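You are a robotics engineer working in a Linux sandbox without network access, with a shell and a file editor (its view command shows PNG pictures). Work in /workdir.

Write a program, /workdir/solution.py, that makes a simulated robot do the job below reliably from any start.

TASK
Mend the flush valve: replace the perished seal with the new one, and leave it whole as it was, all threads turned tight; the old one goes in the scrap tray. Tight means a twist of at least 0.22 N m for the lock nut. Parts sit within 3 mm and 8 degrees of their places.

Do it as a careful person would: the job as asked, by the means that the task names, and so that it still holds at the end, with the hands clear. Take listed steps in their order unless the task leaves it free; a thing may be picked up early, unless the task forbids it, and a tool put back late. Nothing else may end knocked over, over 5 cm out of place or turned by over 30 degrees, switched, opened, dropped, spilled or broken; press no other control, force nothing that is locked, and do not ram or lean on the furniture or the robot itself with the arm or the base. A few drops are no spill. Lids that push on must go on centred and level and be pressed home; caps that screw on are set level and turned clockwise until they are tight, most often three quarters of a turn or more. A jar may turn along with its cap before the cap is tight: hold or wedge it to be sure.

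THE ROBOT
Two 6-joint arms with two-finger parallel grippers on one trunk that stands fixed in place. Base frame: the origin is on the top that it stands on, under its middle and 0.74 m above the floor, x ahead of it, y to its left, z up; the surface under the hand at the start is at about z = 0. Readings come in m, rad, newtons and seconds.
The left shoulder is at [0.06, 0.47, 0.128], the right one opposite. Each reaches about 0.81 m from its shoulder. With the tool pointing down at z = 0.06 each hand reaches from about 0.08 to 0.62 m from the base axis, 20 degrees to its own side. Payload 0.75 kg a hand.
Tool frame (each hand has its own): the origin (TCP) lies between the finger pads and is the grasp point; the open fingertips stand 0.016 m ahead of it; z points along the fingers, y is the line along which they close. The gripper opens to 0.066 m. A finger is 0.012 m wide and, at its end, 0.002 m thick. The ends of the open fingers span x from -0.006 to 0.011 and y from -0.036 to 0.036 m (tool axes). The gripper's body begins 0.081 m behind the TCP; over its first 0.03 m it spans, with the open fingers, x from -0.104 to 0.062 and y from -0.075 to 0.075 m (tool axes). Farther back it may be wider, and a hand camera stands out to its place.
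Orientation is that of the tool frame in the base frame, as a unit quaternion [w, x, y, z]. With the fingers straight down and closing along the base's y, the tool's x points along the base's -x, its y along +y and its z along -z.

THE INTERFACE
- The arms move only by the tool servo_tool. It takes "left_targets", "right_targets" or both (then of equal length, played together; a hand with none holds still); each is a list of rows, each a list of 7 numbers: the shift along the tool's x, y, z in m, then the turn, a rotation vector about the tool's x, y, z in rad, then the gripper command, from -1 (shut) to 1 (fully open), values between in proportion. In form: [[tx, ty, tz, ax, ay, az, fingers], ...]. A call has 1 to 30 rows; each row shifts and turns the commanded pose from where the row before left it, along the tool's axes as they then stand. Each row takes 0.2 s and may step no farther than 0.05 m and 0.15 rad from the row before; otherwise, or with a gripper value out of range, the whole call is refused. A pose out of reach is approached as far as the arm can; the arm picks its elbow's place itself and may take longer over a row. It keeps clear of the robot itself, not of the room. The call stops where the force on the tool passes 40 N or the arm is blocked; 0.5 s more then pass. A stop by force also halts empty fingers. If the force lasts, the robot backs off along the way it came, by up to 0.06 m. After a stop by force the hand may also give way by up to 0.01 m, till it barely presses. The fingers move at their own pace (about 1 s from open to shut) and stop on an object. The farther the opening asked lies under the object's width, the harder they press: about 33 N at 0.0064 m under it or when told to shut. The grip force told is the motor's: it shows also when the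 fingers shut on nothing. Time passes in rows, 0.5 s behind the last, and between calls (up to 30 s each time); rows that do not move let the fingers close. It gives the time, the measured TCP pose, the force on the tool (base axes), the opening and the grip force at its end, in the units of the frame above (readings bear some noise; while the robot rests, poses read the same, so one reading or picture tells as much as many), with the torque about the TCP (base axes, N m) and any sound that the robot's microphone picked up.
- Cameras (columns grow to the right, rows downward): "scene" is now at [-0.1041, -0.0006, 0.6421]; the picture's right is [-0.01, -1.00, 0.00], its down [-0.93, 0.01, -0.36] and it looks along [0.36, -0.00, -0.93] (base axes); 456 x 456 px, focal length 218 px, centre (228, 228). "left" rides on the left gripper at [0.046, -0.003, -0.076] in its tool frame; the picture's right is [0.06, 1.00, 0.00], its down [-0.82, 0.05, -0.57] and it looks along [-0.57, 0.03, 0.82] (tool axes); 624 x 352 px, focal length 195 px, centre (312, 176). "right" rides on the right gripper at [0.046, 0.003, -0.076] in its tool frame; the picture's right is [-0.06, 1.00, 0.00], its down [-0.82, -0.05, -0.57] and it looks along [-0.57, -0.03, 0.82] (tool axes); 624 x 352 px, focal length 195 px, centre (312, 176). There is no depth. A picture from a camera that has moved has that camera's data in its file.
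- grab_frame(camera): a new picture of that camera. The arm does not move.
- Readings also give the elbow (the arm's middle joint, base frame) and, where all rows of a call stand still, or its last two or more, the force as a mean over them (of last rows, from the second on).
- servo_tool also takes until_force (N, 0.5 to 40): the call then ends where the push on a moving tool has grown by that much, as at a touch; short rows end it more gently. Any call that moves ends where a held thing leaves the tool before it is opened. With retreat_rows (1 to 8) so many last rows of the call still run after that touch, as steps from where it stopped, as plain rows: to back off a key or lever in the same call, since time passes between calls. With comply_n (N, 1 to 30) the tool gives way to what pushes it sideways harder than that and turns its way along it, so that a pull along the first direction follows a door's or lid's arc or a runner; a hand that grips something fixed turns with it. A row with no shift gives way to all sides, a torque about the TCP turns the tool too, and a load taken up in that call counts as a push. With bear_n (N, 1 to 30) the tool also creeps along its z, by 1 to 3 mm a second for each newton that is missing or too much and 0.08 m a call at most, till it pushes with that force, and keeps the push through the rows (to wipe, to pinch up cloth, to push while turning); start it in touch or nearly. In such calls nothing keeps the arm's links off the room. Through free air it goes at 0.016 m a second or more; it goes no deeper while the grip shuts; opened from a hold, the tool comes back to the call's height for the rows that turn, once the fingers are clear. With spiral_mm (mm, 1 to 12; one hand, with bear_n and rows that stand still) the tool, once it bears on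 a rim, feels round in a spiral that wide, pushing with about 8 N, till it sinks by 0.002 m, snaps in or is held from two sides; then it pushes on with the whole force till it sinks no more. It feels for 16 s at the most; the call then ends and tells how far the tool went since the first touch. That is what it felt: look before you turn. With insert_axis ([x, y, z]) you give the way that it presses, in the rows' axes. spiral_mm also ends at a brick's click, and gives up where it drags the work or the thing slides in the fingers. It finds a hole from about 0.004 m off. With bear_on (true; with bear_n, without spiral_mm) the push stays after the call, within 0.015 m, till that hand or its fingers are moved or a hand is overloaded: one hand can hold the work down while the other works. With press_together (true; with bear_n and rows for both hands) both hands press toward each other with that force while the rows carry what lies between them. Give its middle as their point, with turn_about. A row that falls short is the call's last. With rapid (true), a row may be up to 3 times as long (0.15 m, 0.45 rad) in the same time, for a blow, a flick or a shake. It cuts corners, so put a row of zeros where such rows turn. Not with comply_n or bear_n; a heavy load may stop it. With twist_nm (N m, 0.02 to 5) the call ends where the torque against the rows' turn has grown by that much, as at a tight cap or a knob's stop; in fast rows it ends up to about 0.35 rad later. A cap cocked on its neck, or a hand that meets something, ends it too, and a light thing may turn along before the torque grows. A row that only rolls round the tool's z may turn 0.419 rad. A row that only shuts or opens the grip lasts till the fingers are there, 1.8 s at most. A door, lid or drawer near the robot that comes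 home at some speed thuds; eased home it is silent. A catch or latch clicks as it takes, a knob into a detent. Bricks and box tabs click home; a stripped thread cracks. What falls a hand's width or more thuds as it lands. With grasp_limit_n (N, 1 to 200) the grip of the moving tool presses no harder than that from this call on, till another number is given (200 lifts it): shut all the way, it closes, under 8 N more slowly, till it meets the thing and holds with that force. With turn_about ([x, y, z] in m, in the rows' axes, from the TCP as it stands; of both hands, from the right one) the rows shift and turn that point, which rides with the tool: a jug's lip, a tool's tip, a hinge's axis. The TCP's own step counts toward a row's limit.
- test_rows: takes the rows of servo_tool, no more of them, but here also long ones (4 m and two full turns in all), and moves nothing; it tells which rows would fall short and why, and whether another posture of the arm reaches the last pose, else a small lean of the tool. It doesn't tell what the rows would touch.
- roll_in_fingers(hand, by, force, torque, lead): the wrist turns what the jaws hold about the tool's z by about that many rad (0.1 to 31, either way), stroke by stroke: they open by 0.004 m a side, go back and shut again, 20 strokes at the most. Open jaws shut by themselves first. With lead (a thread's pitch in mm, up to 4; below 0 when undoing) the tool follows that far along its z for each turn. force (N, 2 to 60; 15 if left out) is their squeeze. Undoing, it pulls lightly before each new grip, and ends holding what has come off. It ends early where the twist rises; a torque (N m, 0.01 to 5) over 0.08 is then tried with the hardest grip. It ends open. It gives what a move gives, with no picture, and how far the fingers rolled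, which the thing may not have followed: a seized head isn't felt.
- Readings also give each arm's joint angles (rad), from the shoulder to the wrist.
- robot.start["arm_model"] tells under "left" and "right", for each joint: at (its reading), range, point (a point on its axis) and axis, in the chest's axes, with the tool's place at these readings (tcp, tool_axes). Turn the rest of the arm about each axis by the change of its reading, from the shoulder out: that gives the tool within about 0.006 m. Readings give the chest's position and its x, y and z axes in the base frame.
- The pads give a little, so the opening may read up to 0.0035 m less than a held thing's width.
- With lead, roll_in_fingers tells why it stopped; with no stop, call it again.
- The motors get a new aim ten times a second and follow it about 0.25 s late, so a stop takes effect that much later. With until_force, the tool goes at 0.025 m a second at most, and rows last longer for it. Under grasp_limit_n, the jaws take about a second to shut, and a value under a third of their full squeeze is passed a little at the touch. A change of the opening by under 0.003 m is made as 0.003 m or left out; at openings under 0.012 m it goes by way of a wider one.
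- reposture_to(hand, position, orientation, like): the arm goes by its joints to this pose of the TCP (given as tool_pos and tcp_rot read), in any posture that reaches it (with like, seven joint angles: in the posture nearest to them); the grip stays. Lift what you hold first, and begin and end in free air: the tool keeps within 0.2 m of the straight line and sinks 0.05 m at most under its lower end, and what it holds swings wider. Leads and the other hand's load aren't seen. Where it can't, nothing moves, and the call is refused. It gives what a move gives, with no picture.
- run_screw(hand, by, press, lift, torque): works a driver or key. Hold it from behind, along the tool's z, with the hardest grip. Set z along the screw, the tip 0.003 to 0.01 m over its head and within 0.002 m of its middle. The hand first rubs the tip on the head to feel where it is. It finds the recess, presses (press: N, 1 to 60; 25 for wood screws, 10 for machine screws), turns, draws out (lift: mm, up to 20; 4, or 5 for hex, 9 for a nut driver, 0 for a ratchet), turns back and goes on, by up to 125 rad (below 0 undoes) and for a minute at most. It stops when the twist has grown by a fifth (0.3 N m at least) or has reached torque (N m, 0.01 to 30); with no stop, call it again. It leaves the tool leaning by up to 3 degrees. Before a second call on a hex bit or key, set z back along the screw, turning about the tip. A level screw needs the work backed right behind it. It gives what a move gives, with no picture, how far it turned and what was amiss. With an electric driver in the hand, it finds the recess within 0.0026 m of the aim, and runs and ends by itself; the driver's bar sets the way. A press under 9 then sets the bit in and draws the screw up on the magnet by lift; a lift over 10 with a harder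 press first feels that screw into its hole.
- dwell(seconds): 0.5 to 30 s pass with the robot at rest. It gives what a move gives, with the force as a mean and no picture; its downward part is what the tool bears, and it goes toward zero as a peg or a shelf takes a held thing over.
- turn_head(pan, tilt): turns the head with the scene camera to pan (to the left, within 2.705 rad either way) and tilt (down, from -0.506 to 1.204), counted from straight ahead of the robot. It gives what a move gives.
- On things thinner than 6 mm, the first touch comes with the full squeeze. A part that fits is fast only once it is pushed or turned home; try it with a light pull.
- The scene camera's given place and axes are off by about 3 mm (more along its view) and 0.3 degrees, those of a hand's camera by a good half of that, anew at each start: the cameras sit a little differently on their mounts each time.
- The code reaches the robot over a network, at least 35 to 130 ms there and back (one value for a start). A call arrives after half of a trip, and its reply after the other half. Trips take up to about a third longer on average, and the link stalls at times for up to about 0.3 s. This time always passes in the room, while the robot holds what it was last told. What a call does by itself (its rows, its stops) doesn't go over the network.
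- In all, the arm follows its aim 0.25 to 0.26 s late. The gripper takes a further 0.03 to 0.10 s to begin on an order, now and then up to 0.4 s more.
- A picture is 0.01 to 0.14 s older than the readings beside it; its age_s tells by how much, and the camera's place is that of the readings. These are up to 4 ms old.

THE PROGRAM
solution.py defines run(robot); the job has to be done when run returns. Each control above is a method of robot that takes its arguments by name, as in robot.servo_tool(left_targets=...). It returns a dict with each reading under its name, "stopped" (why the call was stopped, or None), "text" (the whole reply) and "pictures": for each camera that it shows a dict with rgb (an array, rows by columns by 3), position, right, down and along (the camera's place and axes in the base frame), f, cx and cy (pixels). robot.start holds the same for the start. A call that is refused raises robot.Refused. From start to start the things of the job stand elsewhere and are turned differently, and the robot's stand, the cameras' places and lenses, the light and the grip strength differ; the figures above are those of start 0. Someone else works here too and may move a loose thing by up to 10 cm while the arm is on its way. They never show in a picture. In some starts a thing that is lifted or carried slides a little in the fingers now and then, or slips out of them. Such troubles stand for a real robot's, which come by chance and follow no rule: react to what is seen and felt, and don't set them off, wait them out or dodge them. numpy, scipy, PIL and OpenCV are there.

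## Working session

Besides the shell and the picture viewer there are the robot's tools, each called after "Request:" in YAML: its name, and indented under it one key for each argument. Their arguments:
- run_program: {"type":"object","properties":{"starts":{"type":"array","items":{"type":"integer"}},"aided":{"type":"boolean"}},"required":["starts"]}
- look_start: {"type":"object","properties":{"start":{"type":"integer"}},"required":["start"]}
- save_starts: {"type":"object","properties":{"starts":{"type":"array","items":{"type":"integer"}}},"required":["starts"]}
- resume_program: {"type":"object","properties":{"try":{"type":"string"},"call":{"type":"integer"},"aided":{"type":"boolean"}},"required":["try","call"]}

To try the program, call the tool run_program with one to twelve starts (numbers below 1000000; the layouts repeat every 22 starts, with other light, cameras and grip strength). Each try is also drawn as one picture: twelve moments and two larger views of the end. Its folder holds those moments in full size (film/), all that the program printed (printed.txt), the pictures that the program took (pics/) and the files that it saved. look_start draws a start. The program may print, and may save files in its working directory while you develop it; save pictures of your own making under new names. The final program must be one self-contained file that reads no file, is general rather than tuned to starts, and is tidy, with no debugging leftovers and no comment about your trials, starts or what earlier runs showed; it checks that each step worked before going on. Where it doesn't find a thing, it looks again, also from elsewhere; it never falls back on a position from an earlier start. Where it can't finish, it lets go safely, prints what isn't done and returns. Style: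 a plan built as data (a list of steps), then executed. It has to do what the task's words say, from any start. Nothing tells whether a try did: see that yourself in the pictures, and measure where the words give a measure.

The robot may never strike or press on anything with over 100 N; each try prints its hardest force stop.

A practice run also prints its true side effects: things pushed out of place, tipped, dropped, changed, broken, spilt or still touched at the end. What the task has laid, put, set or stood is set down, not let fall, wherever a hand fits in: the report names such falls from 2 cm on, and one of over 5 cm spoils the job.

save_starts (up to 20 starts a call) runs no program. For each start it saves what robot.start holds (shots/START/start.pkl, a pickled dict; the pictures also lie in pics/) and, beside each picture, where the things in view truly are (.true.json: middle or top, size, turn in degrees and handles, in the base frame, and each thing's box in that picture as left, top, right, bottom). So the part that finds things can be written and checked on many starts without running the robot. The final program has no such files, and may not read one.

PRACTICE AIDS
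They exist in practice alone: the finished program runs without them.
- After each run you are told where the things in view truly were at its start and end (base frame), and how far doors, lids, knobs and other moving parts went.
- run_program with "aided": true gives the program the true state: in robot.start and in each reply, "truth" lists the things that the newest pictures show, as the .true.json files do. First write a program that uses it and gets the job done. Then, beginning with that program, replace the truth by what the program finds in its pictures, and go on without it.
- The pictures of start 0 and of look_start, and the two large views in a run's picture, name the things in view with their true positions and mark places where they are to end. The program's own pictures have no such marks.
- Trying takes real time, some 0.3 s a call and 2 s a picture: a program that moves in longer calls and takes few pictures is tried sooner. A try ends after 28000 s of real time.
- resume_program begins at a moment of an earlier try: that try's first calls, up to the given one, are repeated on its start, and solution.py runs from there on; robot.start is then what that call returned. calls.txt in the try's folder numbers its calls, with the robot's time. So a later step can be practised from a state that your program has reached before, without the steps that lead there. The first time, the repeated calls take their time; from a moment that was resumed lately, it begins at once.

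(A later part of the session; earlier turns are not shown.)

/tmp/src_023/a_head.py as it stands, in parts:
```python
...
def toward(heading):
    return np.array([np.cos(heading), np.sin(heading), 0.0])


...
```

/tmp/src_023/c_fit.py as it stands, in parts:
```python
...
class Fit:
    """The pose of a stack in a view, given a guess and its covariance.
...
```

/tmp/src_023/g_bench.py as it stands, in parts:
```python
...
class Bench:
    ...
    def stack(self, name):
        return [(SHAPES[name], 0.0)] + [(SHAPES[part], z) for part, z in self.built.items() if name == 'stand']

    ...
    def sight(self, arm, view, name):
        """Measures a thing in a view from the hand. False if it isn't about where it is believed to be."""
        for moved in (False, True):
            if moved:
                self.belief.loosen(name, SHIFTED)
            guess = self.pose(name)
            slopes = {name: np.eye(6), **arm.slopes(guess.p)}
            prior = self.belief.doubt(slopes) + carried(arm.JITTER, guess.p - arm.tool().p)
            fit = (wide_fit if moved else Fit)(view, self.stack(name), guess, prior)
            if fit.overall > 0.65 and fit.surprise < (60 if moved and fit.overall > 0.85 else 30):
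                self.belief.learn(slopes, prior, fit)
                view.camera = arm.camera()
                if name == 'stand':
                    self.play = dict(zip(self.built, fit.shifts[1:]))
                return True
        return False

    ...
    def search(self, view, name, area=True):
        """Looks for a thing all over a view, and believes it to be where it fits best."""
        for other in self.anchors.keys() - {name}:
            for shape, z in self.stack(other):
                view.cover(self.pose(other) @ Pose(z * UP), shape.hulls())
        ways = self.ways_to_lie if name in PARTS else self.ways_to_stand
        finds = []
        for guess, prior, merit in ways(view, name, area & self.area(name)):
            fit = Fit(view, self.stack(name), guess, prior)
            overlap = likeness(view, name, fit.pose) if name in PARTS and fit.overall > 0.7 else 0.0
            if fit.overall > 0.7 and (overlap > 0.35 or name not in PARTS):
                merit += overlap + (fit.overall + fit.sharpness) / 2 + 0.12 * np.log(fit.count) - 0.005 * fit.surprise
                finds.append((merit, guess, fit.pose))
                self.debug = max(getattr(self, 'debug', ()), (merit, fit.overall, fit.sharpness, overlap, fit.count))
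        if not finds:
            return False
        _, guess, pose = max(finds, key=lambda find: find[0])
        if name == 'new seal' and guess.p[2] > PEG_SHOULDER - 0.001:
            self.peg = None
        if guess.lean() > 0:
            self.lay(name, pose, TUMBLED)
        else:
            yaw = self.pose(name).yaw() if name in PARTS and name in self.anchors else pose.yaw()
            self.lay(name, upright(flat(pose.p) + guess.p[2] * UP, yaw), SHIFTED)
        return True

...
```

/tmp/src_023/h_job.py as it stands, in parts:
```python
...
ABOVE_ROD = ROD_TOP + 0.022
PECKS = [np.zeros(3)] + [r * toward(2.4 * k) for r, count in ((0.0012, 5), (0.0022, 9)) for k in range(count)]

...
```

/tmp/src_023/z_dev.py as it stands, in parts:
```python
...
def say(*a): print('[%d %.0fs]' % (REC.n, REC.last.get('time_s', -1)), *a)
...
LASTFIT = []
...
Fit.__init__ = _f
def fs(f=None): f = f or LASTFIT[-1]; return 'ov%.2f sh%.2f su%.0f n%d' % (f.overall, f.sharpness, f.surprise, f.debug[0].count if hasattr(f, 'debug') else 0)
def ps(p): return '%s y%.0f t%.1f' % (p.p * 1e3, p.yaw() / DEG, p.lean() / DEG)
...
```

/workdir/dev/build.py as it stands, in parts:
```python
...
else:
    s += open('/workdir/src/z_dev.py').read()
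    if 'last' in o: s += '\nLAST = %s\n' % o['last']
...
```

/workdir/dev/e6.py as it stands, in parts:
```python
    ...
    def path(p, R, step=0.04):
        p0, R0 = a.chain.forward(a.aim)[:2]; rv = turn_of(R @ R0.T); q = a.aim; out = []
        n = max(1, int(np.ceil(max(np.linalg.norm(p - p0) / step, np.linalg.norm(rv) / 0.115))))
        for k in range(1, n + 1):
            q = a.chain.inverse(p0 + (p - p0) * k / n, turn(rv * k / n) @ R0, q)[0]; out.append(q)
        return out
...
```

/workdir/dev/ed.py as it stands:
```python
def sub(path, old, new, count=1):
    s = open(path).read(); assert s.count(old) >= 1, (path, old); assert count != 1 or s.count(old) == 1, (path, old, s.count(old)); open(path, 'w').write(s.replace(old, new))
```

```bash
cd /workdir; awk '/STEP 14 /,/gauge nut/' runs/023_start323/log.txt | cut -c1-180; awk '/STEP 10 /,/gauge tube/' runs/023_start320/log.txt | cut -c1-180 | tail -24;  grep -A22 "STEP 11 " runs/023_start320/log.txt | cut -c1-180 | tail -12; grep -B3 -A3 "take cage" runs/023_start326/log.txt | cut -c1-150
```

```text
[353 -1s] STEP 14 screw the nut on tight real 1601 offsets [  9.8   5.5  -0.3 -54.4  39.8 -62.9]
[354 475s]   move [ 209.1 -282.2   64.5] miss [3.8 1.1 4.9] F [-3.5 -2.7 -1.4] 
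[355 -1s]   sight nut True ov1.00 sh0.48 su0 n88 moved [0.3 0.2 0.1] [ 209.2 -282.1    0. ] y117 t0.0 
[356 476s]   move [ 209.2 -282.1   44.5] miss [1.7 1.  1.6] F [ 2.  -0.2  3.2] 
[357 -1s]   sight nut True ov1.00 sh0.46 su5 n88 moved [-0.1  0.7  0.2] [ 209.1 -281.9    0. ] y117 t0.0 
[358 477s]   move [ 209.1 -281.9   19.5] miss [-0.4 -1.2 -0.9] F [1.7 0.6 3. ] 
[359 -1s]   sight nut True ov0.98 sh0.47 su4 n87 moved [-0.2 -0.6 -0.2] [ 209.1 -282.     0. ] y117 t0.1 
[359 -1s]   settle 0 calls [-0.2 -0.6 -0.6] -> [-0.2 -0.6 -0.6] lean [-1.2 -4.  -0.5]
[360 479s]   take nut tilt 0 w 0.03 gf 28.5 F [2.9 0.4 4.7] T [-5. 15.  8.]
[361 480s]   move [ 207.8 -283.5   47.2] miss [1.5 1.3 1.8] F [ 0.2 -0.1 -4.5] foot 31.8
[362 -1s]   load nut ov1.00 sh0.63 su0 n67 grip [-2.3  0.1 17.7] [ 0.5 -0.4] [ 210.6 -280.5   31.3] y117 t0.3 
[363 487s]   move [  47.6 -190.7  227. ] miss [-4.7 -0.6 -4.3] F [ 1.3 -4.6 -3.9] foot 205.0
[364 -1s]   load nut ov1.00 sh0.62 su2 n68 grip [-2.5  0.2 18.3] [1.3 0. ] [  44.  -193.7  204.5] y-0 t2.2 
[364 -1s]   sight stand True ov0.99 sh0.73 su4 n306 moved [0.5 0.9 0.5] [  31.8 -151.5   -0.6] y-1 t0.4 
[365 488s]   move [  29.4 -149.2  227.7] miss [-0.1  1.3 -3.6] F [ 1.7 -5.6 -3.3] foot 205.8
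[366 489s]   move [  29.6 -149.2  210.7] miss [-1.  -0.3  0.7] F [-0.9  6.8  1.7] foot 193.1
[367 -1s]   load nut ov1.00 sh0.56 su1 n68 grip [-2.4  0.2 18.1] [ 1.1 -0. ] [  29.5 -151.3  193.2] y-0 t0.6 
[368 490s]   move [  29.6 -149.3  209.5] miss [ 0.1 -1.2 -0.4] F [ 1.7 -3.9 -1.9] foot 190.9
[369 491s]   settle 2 calls [-1.1 -0.1  1.8] -> [-0.4 -0.4 -0.4] lean [-0.2  2.6 -5.6]
[370 492s]   move* [  29.7 -149.3  198. ] miss [0.4 1.  6.5] F [-1.1 -1.5 15.4] foot 186.3
[371 494s]   move* [  30.7 -149.8  198. ] miss [-0.3  0.8  6.5] F [-0.7 -1.2 16. ] foot 186.3
[372 495s]   move* [  28.8 -149.2  198. ] miss [0.1 1.5 7.1] F [ 2.  -0.7 14.9] foot 186.9
[373 497s]   move* [  29.7 -151.6  198. ] miss [-1.   0.3  6.4] F [ 0.7 -0.1 14.4] foot 186.2
[374 499s]   move* [  30.9 -149.   198. ] miss [1.8 0.5 6.1] F [-0.6  0.4 16.3] foot 185.9
[375 500s]   move* [  27.9 -150.1  198. ] miss [-0.3 -0.2  6.6] F [ 0.7 -0.1 15.4] foot 186.4
[376 502s]   move* [  31.7 -149.5  198. ] miss [ 1.1 -0.8  6.3] F [-0.8 -0.3 14.2] foot 186.1
[377 503s]   move* [  27.4 -147.5  198. ] miss [-0.6 -1.2  6.4] F [ 0.3 -2.  14. ] foot 186.2
[378 505s]   move* [  29.9 -150.7  198. ] miss [ 0.3  0.8 -0.7] F [-2.   2.2  3.1] foot 179.1
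[380 507s]   move [  30.9 -150.8  216. ] miss [ 0.5 -0.8  0.5] F [ 0.8 -0.1 -3.9] 
[381 -1s]   sight stand True ov0.96 sh0.62 su1 n470 moved [-0.1 -0.4 -0.5] [  31.7 -151.8   -0.7] y-1 t0.4 
[381 -1s]   gauge nut True ov0.97 sh0.52 su0 n88 z 179.1 -> 179.5 
[283 -1s]   load tube ov0.94 sh0.64 su0 n130 grip [ 0.5  0.4 88.5] [-0.1 -0.3] [ 166.5 -131.5  209.6] y-121 t0.9 
[283 -1s]   sight stand True ov0.98 sh0.73 su1 n348 moved [0.4 0.2 0.1] [132.6 -97.9   0.3] y-0 t0.3 
[284 369s]   move [133.8 -98.9 298.7] miss [-0.2 -0.9 -1.4] F [-1.4 -7.8 -6.9] foot 208.9
[285 370s]   move [132.9 -98.3 281.7] miss [ 0.9  1.5 -0.1] F [2.1 9.4 4.4] foot 193.2
[286 -1s]   load tube ov0.93 sh0.71 su0 n130 grip [ 0.6  0.4 88.4] [-0.1 -0.2] [134.1 -96.8 193.2] y-120 t0.5 
[287 371s]   move [133.7 -98.9 280.7] miss [ 2.1  1.4 -0.7] F [1.8 8.4 3.6] foot 191.6
[288 372s]   move [133.7 -98.9 280.7] miss [ 0.9 -0.9 -0.2] F [2.2 6.6 2.1] foot 192.1
[289 373s]   settle 3 calls [0.6 1.7 0.9] -> [ 0.  -0.2 -0.2] lean [-1.3  5.4 -3.3]
[290 374s]   move* [134.2 -98.7 269.2] miss [0.4 0.3 1.2] F [2.1 9.2 4. ] foot 182.0
[291 375s]   move [134.  -98.8 260.7] miss [ 0.2 -1.   0.2] F [1.7 8.3 3. ] foot 172.5
[292 -1s]   load tube ov0.95 sh0.72 su0 n130 grip [ 0.6  0.4 88.3] [-0.1 -0.2] [133.6 -99.4 172.5] y-121 t0.2 
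[295 377s]   move [133.7 -98.8 259.6] miss [-0.7 -0.7 -2.1] F [1.1 3.7 2.7] foot 169.2
[296 378s]   move [133.7 -98.8 259.6] miss [-0.3 -0.9  0.8] F [-1.8 -6.7 -5.2] foot 172.1
[296 378s]   settle 4 calls [ 0.2 -0.9  1.2] -> [-0.  -0.8  0.8] lean [ 1.1 -3.1  4.1]
[297 379s]   move* [133.3 -98.9 248.1] miss [ 0.5 -0.4  9. ] F [ 0.   3.8 10.3] foot 168.8
[298 381s]   move* [134.3 -98.7 248.1] miss [-0.9  1.   8.4] F [1.1 5.7 8.6] foot 168.2
[299 382s]   move* [132.8 -98.4 248.1] miss [-1.1 -0.3  8.4] F [ 1.6  5.1 10.6] foot 168.2
[300 383s]   move* [ 134.2 -100.1  248.1] miss [-0.5  0.2  3.4] F [-0.5  5.   3.2] foot 163.2
[301 386s]   move* [133.2 -99.8 216.9] miss [0.3 0.6 2.4] F [2.5 5.5 2.9] foot 130.9
[302 388s]   move* [132.8 -99.9 184.5] miss [0.7 0.9 0. ] F [ 0.4 -1.3  2.8] foot 96.2
[303 390s]   move* [132.5 -99.5 149.9] miss [0.9 0.1 0.6] F [ 1.5 -1.   3.3] foot 62.1
[305 392s]   move [133.5 -99.2 170.4] miss [ 0.1 -1.7 -0.1] F [ 0.4  0.  -4.5] 
[306 -1s]   sight stand True ov0.88 sh0.55 su3 n536 moved [ 0.3 -1.2  0.5] [132.8 -98.6   0.4] y-1 t0.3 
[306 -1s]   gauge tube True ov0.93 sh0.58 su2 n147 z 62.1 -> 60.8 
[316 408s]   move [ 176.2 -140.4  291.9] miss [ 2.3  0.2 -0.2] F [-1.5 -7.1 -6.1] foot 210.2
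[317 -1s]   load cage ov0.95 sh0.66 su0 n144 grip [-0.8 -0.  81.6] [-0.1 -0.1] [ 180.2 -141.8  210.1] y-121 t1.0 
[317 -1s]   sight stand True ov0.92 sh0.63 su1 n398 moved [-0.4  0.4 -0.5] [132.8 -98.4   0.3] y-1 t0.3 
[318 410s]   move [133.1 -98.2 291.9] miss [-1.4 -1.5 -0.1] F [-0.4 -7.9 -6.1] foot 210.3
[319 412s]   move [133.4 -97.2 200.9] miss [ 2.9 -0.5 -0.6] F [-0.9  1.8  2.3] foot 118.7
[320 -1s]   load cage ov0.94 sh0.78 su0 n144 grip [-0.9 -0.1 81.6] [-0.1 -0. ] [137.1 -98.2 118.8] y-121 t0.3 
[321 413s]   move [133.5 -97.5 199.9] miss [-0.7 -0.4 -0.8] F [-1.1 -7.8 -3.3] foot 117.6
[322 414s]   settle 2 calls [3.  0.1 0.4] -> [-0.  -0.6 -0.1] lean [-7.5 -2.1 -3.9]
[323 416s]   move* [133.3 -96.8 188.4] miss [0.6 2.4 8.7] F [ 0.1  0.7 15.1] foot 115.5
[324 417s]   move* [134.2 -98.  188.4] miss [-0.1  0.9  0.1] F [-0.3  0.6  2.6] foot 106.9
[325 419s]   move* [133.  -97.1 153.8] miss [-0.3  1.1 -1.4] F [2.2 0.1 2.2] foot 70.9
[326 422s]   move* [132.9 -97.  117.8] miss [-0.3  0.5  1.1] F [-0.7  0.9  3.1] foot 37.4
[135 199s]   move [  39.6 -149.3  117.1] miss [ 0.3 -0.7  0.4] F [0.6 0.7 3.6] 
[136 -1s]   sight stand True ov0.93 sh0.64 su2 n443 moved [-0.3 -0.3  0. ] [  39.5 -149.3    0.1] y-1 t0.0 
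[136 -1s]   settle 0 calls [ 0.4 -0.5  0.4] -> [ 0.4 -0.5  0.4] lean [ 5.5 -2.1 -5.1]
[137 200s]   take cage tilt 0 w 0.0459 gf 27.6 F [-1.3  1.5  5.4] T [-15. -15.  -4.]
[138 202s]   move [  38.8 -149.6  136.8] miss [-0.  -1.3 -1.4] F [-0.3 -0.5 -5.4] foot 52.8
[139 -1s]   load cage ov0.89 sh0.71 su0 n108 grip [-1.1 -0.6 83.3] [0.3 0.4] [  39.4 -150.9   52. ] y-2 t0.1 
[140 206s]   move [  38.7 -149.4  293.5] miss [-1.   0.3 -1.4] F [ 0.6 -6.3 -5.6] foot 208.8
--
[281 391s]   move [ 252.1 -456.8   83.3] miss [-0.4 -0.2 -0.3] F [ 0.5 -1.4  3.7] 
[282 -1s]   sight cage True ov0.92 sh0.77 su1 n179 moved [-0.2 -0.2 -0.1] [ 252.  -456.9    0.3] y-1 t0.0 
[282 -1s]   settle 0 calls [-0.3 -0.1 -0.2] -> [-0.3 -0.1 -0.2] lean [-1.5  2.2  6.3]
[283 392s]   take cage tilt 0 w 0.0462 gf 26.7 F [ 2.2 -0.7  5.8] T [16. 14.  8.]
[284 393s]   move [ 252.7 -456.9  112.4] miss [ 0.2 -0.   0.2] F [-0.2  0.1 -5.2] foot 30.5
[285 -1s]   load cage ov0.93 sh0.67 su0 n148 grip [ 0.2  0.  82.1] [ 0. -0.] [ 253.1 -457.    30.5] y-1 t0.3 
[286 399s]   move [  97.  -143.1  292.3] miss [ 2.4  0.8 -2.8] F [-1.  -7.  -6.5] foot 207.4
```

```bash
cd /workdir; export OMP_NUM_THREADS=1 OPENBLAS_NUM_THREADS=1; cat > /tmp/e3.py <<'E'
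import sys; sys.path.insert(0,'/tmp')
from ed import sub
J='/workdir/src/h_job.py'
sub(J,"PECKS = [np.zeros(3)] + [r * toward(2.4 * k) for r, count in ((0.0012, 5), (0.0022, 9)) for k in range(count)]","PECKS = [0.00055 * np.sqrt(k) * toward(2.4 * k) for k in range(18)]  # an even spiral")
sub('/workdir/src/g_bench.py',"""            fit = (wide_fit if moved else Fit)(view, self.stack(name), guess, prior)
            if fit.overall > 0.65 and fit.surprise < (60 if moved and fit.overall > 0.85 else 30):
""","""            fit = Fit(view, self.stack(name), guess, prior)
            if moved or fit.overall < 0.85:
                fit = wide_fit(view, self.stack(name), guess, prior)
            if fit.overall > (0.65 if moved else 0.72) and fit.surprise < (60 if moved and fit.overall > 0.85 else 30):
""")
sub('/workdir/src/z_dev.py',"def fs(f=None)","""_wide = wide_fit
def wide_fit(*a): f = _wide(*a); LASTFIT.append(f); say('  wide'); return f
def fs(f=None)""")
E
python3 /tmp/e3.py; python3 dev/mock.py 5 2>&1 | tail -3 | cut -c1-200; python3 dev/build.py; cp -r src /tmp/src_024; awk 'length>120{print FILENAME": "FNR": "length}' src/[a-h]*.py
```

```text
The valve has its new seal and its nut is tight; the old seal is in the scrap tray.
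[427 530s] END real 50
RESULT 5 hard 16 t 530 mast 19@3 table 23@8 things 10@6 cage yaw 1 old seal [-1.   0.6  3. ]
```

Request:
run_program:
  starts: [440,441,442,443,444,445,446,447,448,449,452,460]

```text
start 440: the program ran to its end; ended at 635 s after 452 calls; force stops 0; side effects: none; picture: runs/024_start440/film.png
truly, at the start (base frame, m): new seal middle [0.182, -0.066, 0.026], turned 61.0 degrees; valve cage middle [0.035, -0.15, 0.074], turned 90.0 degrees; half-flush float middle [0.035, -0.15, 0.126], turned 90.0 degrees; valve head middle [0.035, -0.15, 0.163], turned 90.0 degrees; lock nut middle [0.035, -0.15, 0.18], turned 90.0 degrees; scrap tray top [0.173, 0.067, 0.003], turned 74.0 degrees; filter mat middle [0.23, -0.57, 0.008], turned 93.0 degrees
truly, at the end (base frame, m): new seal middle [0.035, -0.151, 0.058], turned 111.0 degrees; valve cage middle [0.035, -0.149, 0.074], turned 91.0 degrees; half-flush float middle [0.036, -0.149, 0.126], turned 91.0 degrees; valve head middle [0.034, -0.15, 0.163], turned 90.0 degrees; lock nut middle [0.035, -0.15, 0.18], turned -79.0 degrees; perished seal middle [0.173, 0.066, 0.005], turned 101.0 degrees; scrap tray top [0.173, 0.067, 0.003], turned 74.0 degrees; filter mat middle [0.23, -0.57, 0.008], turned 93.0 degrees
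The valve has its new seal and its nut is tight; the old seal is in the scrap tray.

start 441: the program ran to its end; ended at 657 s after 450 calls; force stops 0; side effects: none; picture: runs/024_start441/film.png
truly, at the start (base frame, m): new seal middle [0.102, 0.02, 0.026], turned 104.0 degrees; valve cage middle [0.035, -0.15, 0.074], turned 90.0 degrees; half-flush float middle [0.035, -0.15, 0.126], turned 90.0 degrees; valve head middle [0.035, -0.15, 0.163], turned 90.0 degrees; lock nut middle [0.035, -0.15, 0.18], turned 90.0 degrees; scrap tray top [0.088, 0.157, 0.003], turned -7.0 degrees; filter mat middle [0.23, -0.57, 0.008], turned 93.0 degrees; flush valve stand middle [0.035, -0.15, 0.094], turned 90.0 degrees
truly, at the end (base frame, m): new seal middle [0.036, -0.149, 0.058], turned 128.0 degrees; valve cage middle [0.035, -0.151, 0.074], turned 91.0 degrees; half-flush float middle [0.035, -0.151, 0.126], turned 92.0 degrees; valve head middle [0.035, -0.15, 0.163], turned 92.0 degrees; lock nut middle [0.035, -0.15, 0.18], turned -56.0 degrees; perished seal middle [0.085, 0.157, 0.005], turned 26.0 degrees; scrap tray top [0.085, 0.157, 0.003], turned -7.0 degrees; filter mat middle [0.23, -0.57, 0.008], turned 93.0 degrees
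The valve has its new seal and its nut is tight; the old seal is in the scrap tray.

start 442: the program ran to its end; ended at 729 s after 484 calls; force stops 0; side effects: none; picture: runs/024_start442/film.png
truly, at the start (base frame, m): new seal middle [0.144, 0.075, 0.026], turned 104.0 degrees; valve cage middle [0.035, -0.15, 0.074], turned 90.0 degrees; half-flush float middle [0.035, -0.15, 0.126], turned 90.0 degrees; valve head middle [0.035, -0.15, 0.163], turned 90.0 degrees; lock nut middle [0.035, -0.15, 0.18], turned 90.0 degrees; scrap tray top [0.082, 0.203, 0.003], turned 99.0 degrees; filter mat middle [0.23, -0.57, 0.008], turned 93.0 degrees
truly, at the end (base frame, m): new seal middle [0.035, -0.149, 0.058], turned 116.0 degrees; valve cage middle [0.035, -0.151, 0.074], turned 90.0 degrees; half-flush float middle [0.035, -0.15, 0.126], turned 91.0 degrees; valve head middle [0.035, -0.15, 0.163], turned 90.0 degrees; lock nut middle [0.035, -0.15, 0.18], turned -101.0 degrees; perished seal middle [0.079, 0.206, 0.005], turned -48.0 degrees; scrap tray top [0.081, 0.206, 0.003], turned 99.0 degrees; filter mat middle [0.23, -0.57, 0.008], turned 93.0 degrees; scrap tray middle [0.081, 0.206, 0.014], turned 99.0 degrees
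While trying to screw the nut on tight: the nut is not home.
While trying to screw the nut on tight: the nut is not on the rod.
While trying to screw the nut on tight: the nut is not on the rod.
The valve has its new seal and its nut is tight; the old seal is in the scrap tray.

start 443: the program ran to its end; ended at 601 s after 451 calls; force stops 0; side effects: none; picture: runs/024_start443/film.png
truly, at the start (base frame, m): new seal middle [0.179, 0.066, 0.026], turned 53.0 degrees; valve cage middle [0.085, -0.15, 0.074], turned 90.0 degrees; half-flush float middle [0.085, -0.15, 0.126], turned 90.0 degrees; valve head middle [0.085, -0.15, 0.163], turned 90.0 degrees; lock nut middle [0.085, -0.15, 0.18], turned 90.0 degrees; scrap tray top [0.103, 0.221, 0.003], turned 81.0 degrees; flush valve stand middle [0.085, -0.15, 0.094], turned 90.0 degrees; filter mat middle [0.28, -0.57, 0.008], turned 93.0 degrees; scrap tray middle [0.103, 0.221, 0.014], turned 81.0 degrees
truly, at the end (base frame, m): new seal middle [0.085, -0.151, 0.058], turned 62.0 degrees; valve cage middle [0.085, -0.151, 0.074], turned 91.0 degrees; half-flush float middle [0.085, -0.15, 0.126], turned 92.0 degrees; valve head middle [0.085, -0.15, 0.163], turned 92.0 degrees; lock nut middle [0.085, -0.15, 0.18], turned -65.0 degrees; perished seal middle [0.102, 0.221, 0.005], turned 123.0 degrees; scrap tray top [0.103, 0.22, 0.003], turned 81.0 degrees; filter mat middle [0.28, -0.57, 0.008], turned 93.0 degrees; scrap tray middle [0.103, 0.22, 0.014], turned 81.0 degrees
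The valve has its new seal and its nut is tight; the old seal is in the scrap tray.

start 444: the program ran to its end; ended at 643 s after 438 calls; force stops 0; side effects: none; picture: runs/024_start444/film.png
truly, at the start (base frame, m): new seal middle [0.172, -0.077, 0.026], turned 75.0 degrees; valve cage middle [0.035, -0.15, 0.074], turned 90.0 degrees; half-flush float middle [0.035, -0.15, 0.126], turned 90.0 degrees; valve head middle [0.035, -0.15, 0.163], turned 90.0 degrees; lock nut middle [0.035, -0.15, 0.18], turned 90.0 degrees; scrap tray top [0.179, 0.132, 0.003], turned 72.0 degrees; filter mat middle [0.23, -0.57, 0.008], turned 93.0 degrees
truly, at the end (base frame, m): valve cage middle [0.035, -0.15, 0.074], turned 93.0 degrees; half-flush float middle [0.035, -0.151, 0.126], turned 91.0 degrees; valve head middle [0.035, -0.151, 0.163], turned 90.0 degrees; lock nut middle [0.035, -0.15, 0.18], turned -76.0 degrees; perished seal middle [0.18, 0.133, 0.005], turned 108.0 degrees; scrap tray top [0.179, 0.132, 0.003], turned 72.0 degrees; filter mat middle [0.23, -0.57, 0.008], turned 93.0 degrees; scrap tray middle [0.179, 0.132, 0.014], turned 72.0 degrees
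The valve has its new seal and its nut is tight; the old seal is in the scrap tray.

start 445: the program ran to its end; ended at 667 s after 462 calls; force stops 0; side effects: none; picture: runs/024_start445/film.png
truly, at the start (base frame, m): new seal middle [0.119, 0.038, 0.026], turned 121.0 degrees; valve cage middle [0.035, -0.15, 0.074], turned 90.0 degrees; half-flush float middle [0.035, -0.15, 0.126], turned 90.0 degrees; valve head middle [0.035, -0.15, 0.163], turned 90.0 degrees; lock nut middle [0.035, -0.15, 0.18], turned 90.0 degrees; scrap tray top [0.096, 0.227, 0.003], turned 81.0 degrees; filter mat middle [0.23, -0.57, 0.008], turned 93.0 degrees; scrap tray middle [0.096, 0.227, 0.014], turned 81.0 degrees
truly, at the end (base frame, m): new seal middle [0.036, -0.15, 0.058], turned 133.0 degrees; valve cage middle [0.036, -0.149, 0.074], turned 91.0 degrees; half-flush float middle [0.035, -0.15, 0.126], turned 90.0 degrees; valve head middle [0.036, -0.15, 0.163], turned 90.0 degrees; lock nut middle [0.035, -0.15, 0.18], turned -77.0 degrees; perished seal middle [0.097, 0.231, 0.005], turned 112.0 degrees; scrap tray top [0.096, 0.23, 0.003], turned 81.0 degrees; filter mat middle [0.23, -0.57, 0.008], turned 93.0 degrees; scrap tray middle [0.096, 0.23, 0.014], turned 81.0 degrees
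While trying to put on the tube: the tube slipped out of the fingers.
The valve has its new seal and its nut is tight; the old seal is in the scrap tray.

start 446: the program ran to its end; ended at 597 s after 421 calls; force stops 0; side effects: none; picture: runs/024_start446/film.png
truly, at the start (base frame, m): new seal middle [0.154, 0.037, 0.026], turned 91.0 degrees; valve cage middle [0.035, -0.15, 0.074], turned 90.0 degrees; half-flush float middle [0.035, -0.15, 0.126], turned 90.0 degrees; valve head middle [0.035, -0.15, 0.163], turned 90.0 degrees; lock nut middle [0.035, -0.15, 0.18], turned 90.0 degrees; scrap tray top [0.073, 0.169, 0.003], turned 91.0 degrees; filter mat middle [0.23, -0.57, 0.008], turned 93.0 degrees; flush valve stand middle [0.035, -0.15, 0.094], turned 90.0 degrees
truly, at the end (base frame, m): new seal middle [0.035, -0.15, 0.058], turned 106.0 degrees; valve cage middle [0.035, -0.149, 0.074], turned 87.0 degrees; half-flush float middle [0.035, -0.15, 0.126], turned 88.0 degrees; valve head middle [0.034, -0.15, 0.163], turned 88.0 degrees; lock nut middle [0.035, -0.15, 0.18], turned -78.0 degrees; perished seal middle [0.073, 0.169, 0.005], turned 123.0 degrees; scrap tray top [0.073, 0.169, 0.003], turned 91.0 degrees; filter mat middle [0.23, -0.57, 0.008], turned 93.0 degrees
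The valve has its new seal and its nut is tight; the old seal is in the scrap tray.

start 447: the program ran to its end; ended at 628 s after 441 calls; force stops 0; side effects: none; picture: runs/024_start447/film.png
truly, at the start (base frame, m): new seal middle [0.156, -0.064, 0.026], turned 80.0 degrees; valve cage middle [0.035, -0.15, 0.074], turned 90.0 degrees; half-flush float middle [0.035, -0.15, 0.126], turned 90.0 degrees; valve head middle [0.035, -0.15, 0.163], turned 90.0 degrees; lock nut middle [0.035, -0.15, 0.18], turned 90.0 degrees; scrap tray top [0.166, 0.156, 0.003], turned 82.0 degrees; filter mat middle [0.23, -0.57, 0.008], turned 93.0 degrees
truly, at the end (base frame, m): new seal middle [0.036, -0.15, 0.058], turned 97.0 degrees; valve cage middle [0.036, -0.15, 0.074], turned 90.0 degrees; half-flush float middle [0.037, -0.149, 0.126], turned 89.0 degrees; valve head middle [0.036, -0.149, 0.163], turned 89.0 degrees; lock nut middle [0.035, -0.15, 0.18], turned -61.0 degrees; perished seal middle [0.165, 0.155, 0.005], turned 115.0 degrees; scrap tray top [0.166, 0.156, 0.003], turned 82.0 degrees; filter mat middle [0.23, -0.57, 0.008], turned 93.0 degrees; scrap tray middle [0.166, 0.156, 0.014], turned 82.0 degrees
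The valve has its new seal and its nut is tight; the old seal is in the scrap tray.

start 448: the program ran to its end; ended at 621 s after 442 calls; force stops 0; side effects: none; picture: runs/024_start448/film.png
truly, at the start (base frame, m): new seal middle [0.165, -0.026, 0.026], turned 111.0 degrees; valve cage middle [0.035, -0.15, 0.074], turned 90.0 degrees; half-flush float middle [0.035, -0.15, 0.126], turned 90.0 degrees; valve head middle [0.035, -0.15, 0.163], turned 90.0 degrees; lock nut middle [0.035, -0.15, 0.18], turned 90.0 degrees; scrap tray top [0.074, 0.212, 0.003], turned 82.0 degrees; filter mat middle [0.23, -0.57, 0.008], turned 93.0 degrees
truly, at the end (base frame, m): new seal middle [0.036, -0.15, 0.058], turned 132.0 degrees; valve cage middle [0.035, -0.151, 0.074], turned 88.0 degrees; half-flush float middle [0.035, -0.151, 0.126], turned 91.0 degrees; valve head middle [0.036, -0.15, 0.163], turned 89.0 degrees; lock nut middle [0.035, -0.15, 0.18], turned -82.0 degrees; perished seal middle [0.076, 0.216, 0.005], turned 114.0 degrees; scrap tray top [0.074, 0.216, 0.003], turned 82.0 degrees; filter mat middle [0.23, -0.57, 0.008], turned 93.0 degrees; scrap tray middle [0.074, 0.216, 0.014], turned 82.0 degrees
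The valve has its new seal and its nut is tight; the old seal is in the scrap tray.

start 449: the program ran to its end; ended at 603 s after 437 calls; force stops 0; side effects: none; picture: runs/024_start449/film.png
truly, at the start (base frame, m): new seal middle [0.173, -0.045, 0.026], turned 68.0 degrees; valve cage middle [0.035, -0.15, 0.074], turned 90.0 degrees; half-flush float middle [0.035, -0.15, 0.126], turned 90.0 degrees; valve head middle [0.035, -0.15, 0.163], turned 90.0 degrees; lock nut middle [0.035, -0.15, 0.18], turned 90.0 degrees; scrap tray top [0.172, 0.156, 0.003], turned 94.0 degrees; filter mat middle [0.23, -0.57, 0.008], turned 93.0 degrees; flush valve stand middle [0.035, -0.15, 0.094], turned 90.0 degrees; seal peg middle [0.173, -0.045, 0.018], turned 68.0 degrees
truly, at the end (base frame, m): valve cage middle [0.036, -0.15, 0.074], turned 89.0 degrees; half-flush float middle [0.036, -0.15, 0.126], turned 90.0 degrees; valve head middle [0.036, -0.149, 0.163], turned 90.0 degrees; lock nut middle [0.035, -0.15, 0.18], turned -60.0 degrees; perished seal middle [0.169, 0.156, 0.005], turned 126.0 degrees; scrap tray top [0.171, 0.156, 0.003], turned 94.0 degrees; filter mat middle [0.23, -0.57, 0.008], turned 93.0 degrees; scrap tray middle [0.171, 0.156, 0.014], turned 94.0 degrees
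The valve has its new seal and its nut is tight; the old seal is in the scrap tray.

start 452: the program ran to its end; ended at 670 s after 491 calls; force stops 0; side effects: none; picture: runs/024_start452/film.png
truly, at the start (base frame, m): new seal middle [0.205, 0.111, 0.026], turned 126.0 degrees; valve cage middle [0.135, -0.1, 0.074], turned 90.0 degrees; half-flush float middle [0.135, -0.1, 0.126], turned 90.0 degrees; valve head middle [0.135, -0.1, 0.163], turned 90.0 degrees; lock nut middle [0.135, -0.1, 0.18], turned 90.0 degrees; scrap tray top [0.188, 0.266, 0.003], turned 100.0 degrees; seal peg middle [0.205, 0.111, 0.018], turned 126.0 degrees; flush valve stand middle [0.135, -0.1, 0.094], turned 90.0 degrees; scrap tray middle [0.188, 0.266, 0.014], turned 100.0 degrees; spare peg middle [0.02, 0.32, 0.018], turned 90.0 degrees
truly, at the end (base frame, m): new seal middle [0.135, -0.099, 0.058], turned 144.0 degrees; valve cage middle [0.134, -0.099, 0.074], turned -31.0 degrees; half-flush float middle [0.135, -0.099, 0.126], turned 89.0 degrees; valve head middle [0.134, -0.1, 0.163], turned 90.0 degrees; lock nut middle [0.135, -0.1, 0.18], turned -53.0 degrees; perished seal middle [0.185, 0.265, 0.005], turned 147.0 degrees; scrap tray top [0.188, 0.265, 0.003], turned 100.0 degrees; filter mat middle [0.33, -0.52, 0.008], turned 93.0 degrees; scrap tray middle [0.188, 0.265, 0.014], turned 100.0 degrees; spare peg middle [0.02, 0.32, 0.018], turned 90.0 degrees; seal peg middle [0.205, 0.111, 0.018], turned 126.0 degrees
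The valve has its new seal and its nut is tight; the old seal is in the scrap tray.

start 460: the program ran to its end; ended at 635 s after 468 calls; force stops 0; side effects: none; picture: runs/024_start460/film.png
truly, at the start (base frame, m): new seal middle [0.11, 0.129, 0.026], turned 122.0 degrees; valve cage middle [0.135, -0.1, 0.074], turned 90.0 degrees; half-flush float middle [0.135, -0.1, 0.126], turned 90.0 degrees; valve head middle [0.135, -0.1, 0.163], turned 90.0 degrees; lock nut middle [0.135, -0.1, 0.18], turned 90.0 degrees; scrap tray top [0.207, 0.271, 0.003], turned 92.0 degrees; flush valve stand middle [0.135, -0.1, 0.094], turned 90.0 degrees; seal peg middle [0.11, 0.129, 0.018], turned 122.0 degrees; scrap tray middle [0.207, 0.271, 0.014], turned 92.0 degrees; spare peg middle [0.02, 0.32, 0.018], turned 90.0 degrees
truly, at the end (base frame, m): valve cage middle [0.137, -0.101, 0.074], turned -30.0 degrees; half-flush float middle [0.136, -0.101, 0.126], turned 91.0 degrees; valve head middle [0.136, -0.101, 0.163], turned 91.0 degrees; lock nut middle [0.136, -0.101, 0.18], turned -52.0 degrees; perished seal middle [0.208, 0.272, 0.005], turned 138.0 degrees; scrap tray top [0.207, 0.271, 0.003], turned 92.0 degrees; filter mat middle [0.33, -0.52, 0.008], turned 93.0 degrees; scrap tray middle [0.207, 0.271, 0.014], turned 92.0 degrees; spare peg middle [0.02, 0.32, 0.018], turned 90.0 degrees
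The valve has its new seal and its nut is tight; the old seal is in the scrap tray.
```

```bash
cd /workdir; python3 dev/summ.py 024 | cut -c1-400; awk '/STEP 14 /,/END/' runs/024_start442/log.txt | grep -v "wide$" | cut -c1-170 | sed -n '11,75p'; grep -B3 -A12 "While" runs/024_start445/log.txt | cut -c1-170
```

```text
start440 takes [8, 9] pecks {13: 2} Fz {13: 18.3} twist [72.0, 78.0] 3 [] []
start441 takes [8, 9] pecks {} Fz {5: 18.1} twist [66.0, 67.0] 3 [] []
start442 takes [9, 9] pecks {10: 1} Fz {} twist [50.0, 53.0] 9 ['14:sight nut 0.00', '14:gauge nut 0.95', '14:gauge nut 0.90', '14:gauge nut 0.99'] ['14:the nut is not home.', '14:the nut is not on the rod.', '14:the nut is not on the rod.']
start443 takes [8, 9] pecks {} Fz {} twist [51.0, 54.0] 3 [] []
start444 takes [8, 9] pecks {} Fz {} twist [50.0, 50.0] 4 [] []
start445 takes [8, 9] pecks {} Fz {} twist [55.0, 61.0] 3 [] ['10:STOP  the held thing left the tool; the comma', '10:the tube slipped out of the fingers.']
start446 takes [8, 9] pecks {} Fz {} twist [48.0, 50.0] 3 [] []
start447 takes [8, 9] pecks {} Fz {} twist [49.0, 51.0] 4 [] []
start448 takes [8, 9] pecks {14: 2} Fz {5: 19.7} twist [53.0, 56.0] 3 [] []
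start449 takes [8, 9] pecks {13: 2} Fz {13: 20.1} twist [59.0, 64.0] 3 [] []
start452 takes [9, 9] pecks {10: 2, 14: 15} Fz {14: 16.1} twist [56.0, 56.0] 4 [] []
start460 takes [9, 9] pecks {14: 2} Fz {5: 18.9} twist [52.0, 62.0] 3 ['8:load old seal 0.71'] []
[353 -1s]   settle 0 calls [ 0.2 -0.3 -0.2] -> [ 0.2 -0.3 -0.2] lean [ 0.3 -3.6  4.5]
[354 521s]   take nut tilt 0 w 0.0308 gf 26.5 F [-0.2  0.4  6.2] T [-13.  -6.   5.]
[355 522s]   move [ 145.9 -272.8   47.4] miss [0.4 0.5 1.5] F [-0.5 -0.1 -4.4] foot 30.6
[356 -1s]   load nut ov1.00 sh0.65 su0 n68 grip [-0.1  0.  19.1] [-0.3 -0.1] [ 146.3 -272.1   29.7] y124 t0.2 
[357 529s]   move [  70.1 -177.2  227.4] miss [-1.9  0.1 -3.9] F [ 0.4 -5.7 -4.6] foot 204.4
[358 -1s]   load nut ov0.97 sh0.71 su0 n68 grip [-0.3 -0.  19.3] [-0.3 -0.1] [  68.4 -177.7  204.3] y1 t1.0 
[358 -1s]   sight stand True ov0.89 sh0.56 su2 n335 moved [0.  0.2 0.5] [  38.6 -148.3   -1.6] y0 t0.6 
[359 530s]   move [  36.8 -146.6  227.6] miss [ 0.1 -0.2 -1.8] F [ 1.7 -6.2 -4.1] foot 206.6
[360 531s]   move [  36.9 -146.7  210.6] miss [-0.2  1.8  0.8] F [-1.2  1.3  2.6] foot 192.2
[361 -1s]   load nut ov0.96 sh0.55 su1 n68 grip [-0.2  0.  19.2] [-0.2  0. ] [  36.8 -145.   192.2] y-0 t0.3 
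[362 532s]   move [  37.  -146.9  209.6] miss [-0.2 -0.   0.1] F [-1.1  6.3  3.3] foot 190.5
[362 532s]   settle 1 calls [-0.4  2.   1.9] -> [-0.2 -0.   0.1] lean [-0.2  1.5  6.3]
[363 534s]   move* [  37.1 -147.   198.1] miss [ 0.1 -0.1 -0.3] F [0.6 0.2 7.8] foot 178.5
[365 537s]   move [  37.2 -147.1  217.7] miss [ 0.2 -2.5  0.3] F [ 1.1 -0.6 -3.4] 
[366 -1s]   sight stand True ov0.97 sh0.63 su2 n473 moved [ 0.4 -0.6 -0.3] [  38.8 -148.7   -1.7] y0 t0.5 
[366 -1s]   gauge nut False ov0.95 sh0.58 su1 n88 z 178.5 -> 178.5 
While trying to screw the nut on tight: the nut is not home.
[366 -1s] RECOVER nut snapshot 100
[369 546s]   move [  37.3 -147.2  231.3] miss [-1.6  1.5  0.9] F [-1.   0.6 -2.3] 
[370 -1s]   sight stand True ov0.85 sh0.51 su7 n482 moved [-0.4  0.  -0.3] [  38.6 -148.8   -1.7] y0 t0.6 
[370 -1s]   search_rod nut 0.18076137228005967 
[371 554s]   move [  37.1 -147.4  243.6] miss [-0.1 -0.2  0.5] F [-0.1  4.3  2.1] 
[372 -1s]   sight stand True ov0.96 sh0.62 su2 n496 moved [-0.2  0.1 -0.1] [  38.6 -148.7   -1.7] y0 t0.6 
[373 555s]   move [  37.  -147.4  223.6] miss [0.2 0.4 0.1] F [0.3 4.3 3.4] 
[374 -1s]   sight stand True ov0.97 sh0.64 su2 n489 moved [-0.2  0.1  0.3] [  38.5 -148.7   -1.7] y0 t0.6 
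[375 556s]   move [  36.9 -147.4  198.6] miss [ 1.5 -0.6 -0.5] F [0.2 0.9 2.3] 
[376 -1s]   sight stand True ov0.96 sh0.62 su5 n480 moved [0.6 0.  0.3] [  38.7 -148.7   -1.6] y0 t0.6 
[377 558s]   settle 1 calls [ 0.9 -0.7 -0.8] -> [-0.1 -0.2 -1.4] lean [-3.6  2.6 -4. ]
[379 -1s]   sight stand True ov0.97 sh0.57 su7 n452 moved [-0.1  0.4 -0.3] [  38.8 -148.5   -1.7] y0 t0.6 
[379 -1s]   gauge nut True ov0.98 sh0.55 su1 n87 z 180.8 -> 180.4 
[379 -1s]   settle 0 calls [-0.3  0.2 -0.3] -> [-0.3  0.2 -0.3] lean [0.2 3.1 0. ]
[380 562s]   take nut tilt 0 w 0.0301 gf 33.1 F [-0.8 -2.3  0. ] T [13.  3. -4.]
[381 563s]   move* [  36.9 -147.   195.4] miss [ 0.  -0.1  2. ] F [-0.9  4.5  8.1] foot 178.2
[382 567s]   roll 5.799 {'twist_nm': 0.2} got 5.781 F [-1.   0.1  3.5] T [ -3. -32.  10.] w 0.0301
[386 -1s]   sight stand True ov0.97 sh0.57 su0 n451 moved [-0.1  0.1  0. ] [  38.7 -148.5   -1.7] y-0 t0.6 
[386 -1s]   gauge nut True ov0.95 sh0.54 su0 n87 z 179.3 -> 179.3 
[386 -1s]   settle 0 calls [-0.2  0.2 -0. ] -> [-0.2  0.2 -0. ] lean [5.8 3.4 0. ]
[387 574s]   take nut tilt 0 w 0.0299 gf 33.3 F [-0.2  1.6  0.8] T [-12.   5.  -1.]
[388 575s]   move* [  36.9 -147.1  194.6] miss [0.2 0.3 2.3] F [-0.7  3.4  8.4] foot 177.4
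[389 578s]   roll 5.799 {'twist_nm': 0.2} got 5.782 F [-1.3  4.3  4.7] T [-10. -19.   6.] w 0.0299
[393 -1s]   sight stand True ov0.97 sh0.58 su3 n450 moved [-0.9 -0.5 -0.3] [  37.8 -149.    -1.8] y0 t0.6 
[393 -1s]   gauge nut True ov0.95 sh0.54 su0 n87 z 178.2 -> 178.0 
[393 -1s]   settle 0 calls [ 0.  -0.1 -0.1] -> [ 0.  -0.1 -0.1] lean [10.5  1.4  0. ]
[394 585s]   take nut tilt 0 w 0.0299 gf 32.9 F [ 0.6 -1.2 -0.7] T [-9.  2.  2.]
[395 586s]   move* [  36.5 -148.4  193. ] miss [ 0.  -0.2  2.6] F [-1.4  4.1  7.6] foot 176.2
[396 591s]   roll 5.799 {'twist_nm': 0.2} got 5.786 F [-1.6  5.5  6.1] T [ -2. -35.  13.] w 0.0299
[400 -1s]   sight stand True ov0.96 sh0.57 su0 n449 moved [-0.  -0.5 -0.1] [  37.8 -149.5   -1.9] y-0 t0.5 
[400 -1s]   gauge nut True ov0.95 sh0.55 su1 n87 z 176.8 -> 177.1 
[402 598s]   move [  36.5 -148.1  194.7] miss [ 0.5 -0.6 -0.7] F [ 0.9 -6.3 -2.9] 
[402 598s]   settle 2 calls [ 1.1 -0.2 -0.2] -> [ 0.5 -0.6 -0.7] lean [ 0.9  0.9 -2.5]
[403 600s]   take nut tilt 0 w 0.0299 gf 32.9 F [ 0.8 -6.2  0. ] T [ 14. -13.   4.]
[404 600s]   move* [  37.  -148.5  191. ] miss [-0.   0.   2.8] F [-1.   3.2  8.1] foot 175.6
[405 604s]   roll 5.790 {'twist_nm': 0.2} got 5.779 F [-2.1  1.3  4.6] T [ 12. -37.   9.] w 0.0299
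[409 -1s]   sight stand True ov0.95 sh0.57 su1 n443 moved [0.7 0.1 0. ] [  38.5 -149.4   -1.9] y-0 t0.6 
[409 -1s]   gauge nut False ov0.90 sh0.51 su1 n87 z 176.0 -> 176.0 
While trying to screw the nut on tight: the nut is not on the rod.
[409 -1s] RECOVER nut snapshot 101
[413 623s]   move [  36.9 -147.5  231.1] miss [0.6 1.2 1.8] F [-0.9  1.7 -1.2] 
[414 -1s]   sight stand True ov0.85 sh0.58 su10 n482 moved [ 0.1  0.6 -0.1] [  38.7 -149.    -1.9] y0 t0.7 
[414 -1s]   search_rod nut 0.17691928625890319 
[415 629s]   move [  37.1 -147.4  239.5] miss [-0.6 -0.8 -0.3] F [-0.2  6.2  2.9] 
[416 -1s]   sight stand True ov0.95 sh0.63 su2 n499 moved [ 0.1 -0.1 -0.1] [  38.7 -149.1   -1.9] y0 t0.7 
[417 630s]   move [  37.2 -147.5  219.5] miss [ 0.6  0.4 -0.2] F [1.2 0.8 3. ] 
[418 -1s]   sight stand True ov0.96 sh0.62 su4 n490 moved [-0.   0.2  0.5] [  38.7 -149.    -1.8] y0 t0.6 
[419 632s]   move [  37.1 -147.5  194.6] miss [ 0.2 -0.4 -2.7] F [1.2 0.9 3. ] 
[255 -1s]   wide
[255 -1s]   load tube ov0.88 sh0.69 su10 n151 grip [  0.8  -0.5 120. ] [-0.3  0.4] [ 344.7 -557.    -3. ] y-37 t0.3 
[256 372s] STOPPED stopped in row 1 (right hand): the held thing left the tool; the commanded pose is now the measured one
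While trying to put on the tube: the tube slipped out of the fingers.
[256 372s] RECOVER tube snapshot 100
[258 374s]   move [ 344.7 -556.6  130. ] miss [-0.4  0.1 -1.2] F [ 1.2  0.2 -3.8] 
[260 381s]   move [  29.3 -149.5  232.3] miss [ 1.7 -0.7 -6.4] F [ 1.3 -6.1 -3.3] 
[261 -1s]   sight stand True ov0.95 sh0.64 su5 n543 moved [-0.2  0.1 -1.3] [  30.3 -149.9   -0.8] y-0 t0.3 
[261 -1s]   search_rod tube None 
[262 388s]   move [ 344.3 -556.5  240. ] miss [ 0.3 -0.3  2.5] F [-4.6  2.3 -3.1] 
[263 -1s]   search tube True [ 346.7 -556.3    0. ] y-0 t0.0 m2.41 ov0.99 sh0.80 li0.91 n160 
[264 392s]   move [ 346.7 -556.3  170. ] miss [-1.1  1.5  0.3] F [ 0.  -0.3  2.8] 
[265 -1s]   search tube True [ 346.9 -557.1    0. ] y-0 t0.0 m2.40 ov0.99 sh0.83 li0.88 n160 
[266 397s]   move [ 346.9 -557.1  134. ] miss [ 1.8 -0.6  0.1] F [0.5 1.1 2.3] 
[267 -1s]   sight tube True ov0.89 sh0.76 su0 n160 moved [-0.2  0.2 -0.1] [ 346.7 -557.    -0. ] y-0 t0.0 
[268 398s]   move [ 346.7 -557.   114. ] miss [ 0.1 -0.7  0.7] F [-0.1 -0.8  3.7] 
```

```bash
cd /workdir && ls && wc -l src/* && ls runs | tail -20
```

```text
alltruth.txt
dev
pics
runs
shots
solution.py
src
start0
  117 src/a_head.py
   61 src/b_shapes.py
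   47 src/b_sizes.py
  188 src/c_fit.py
   69 src/d_find.py
   43 src/e_belief.py
  350 src/f_arm.py
  193 src/g_bench.py
  657 src/h_job.py
  103 src/z_dev.py
 1828 total
023_start322
023_start323
023_start324
023_start325
023_start326
023_start327
023_start328
023_start329
024_start440
024_start441
024_start442
024_start443
024_start444
024_start445
024_start446
024_start447
024_start448
024_start449
024_start452
024_start460
```

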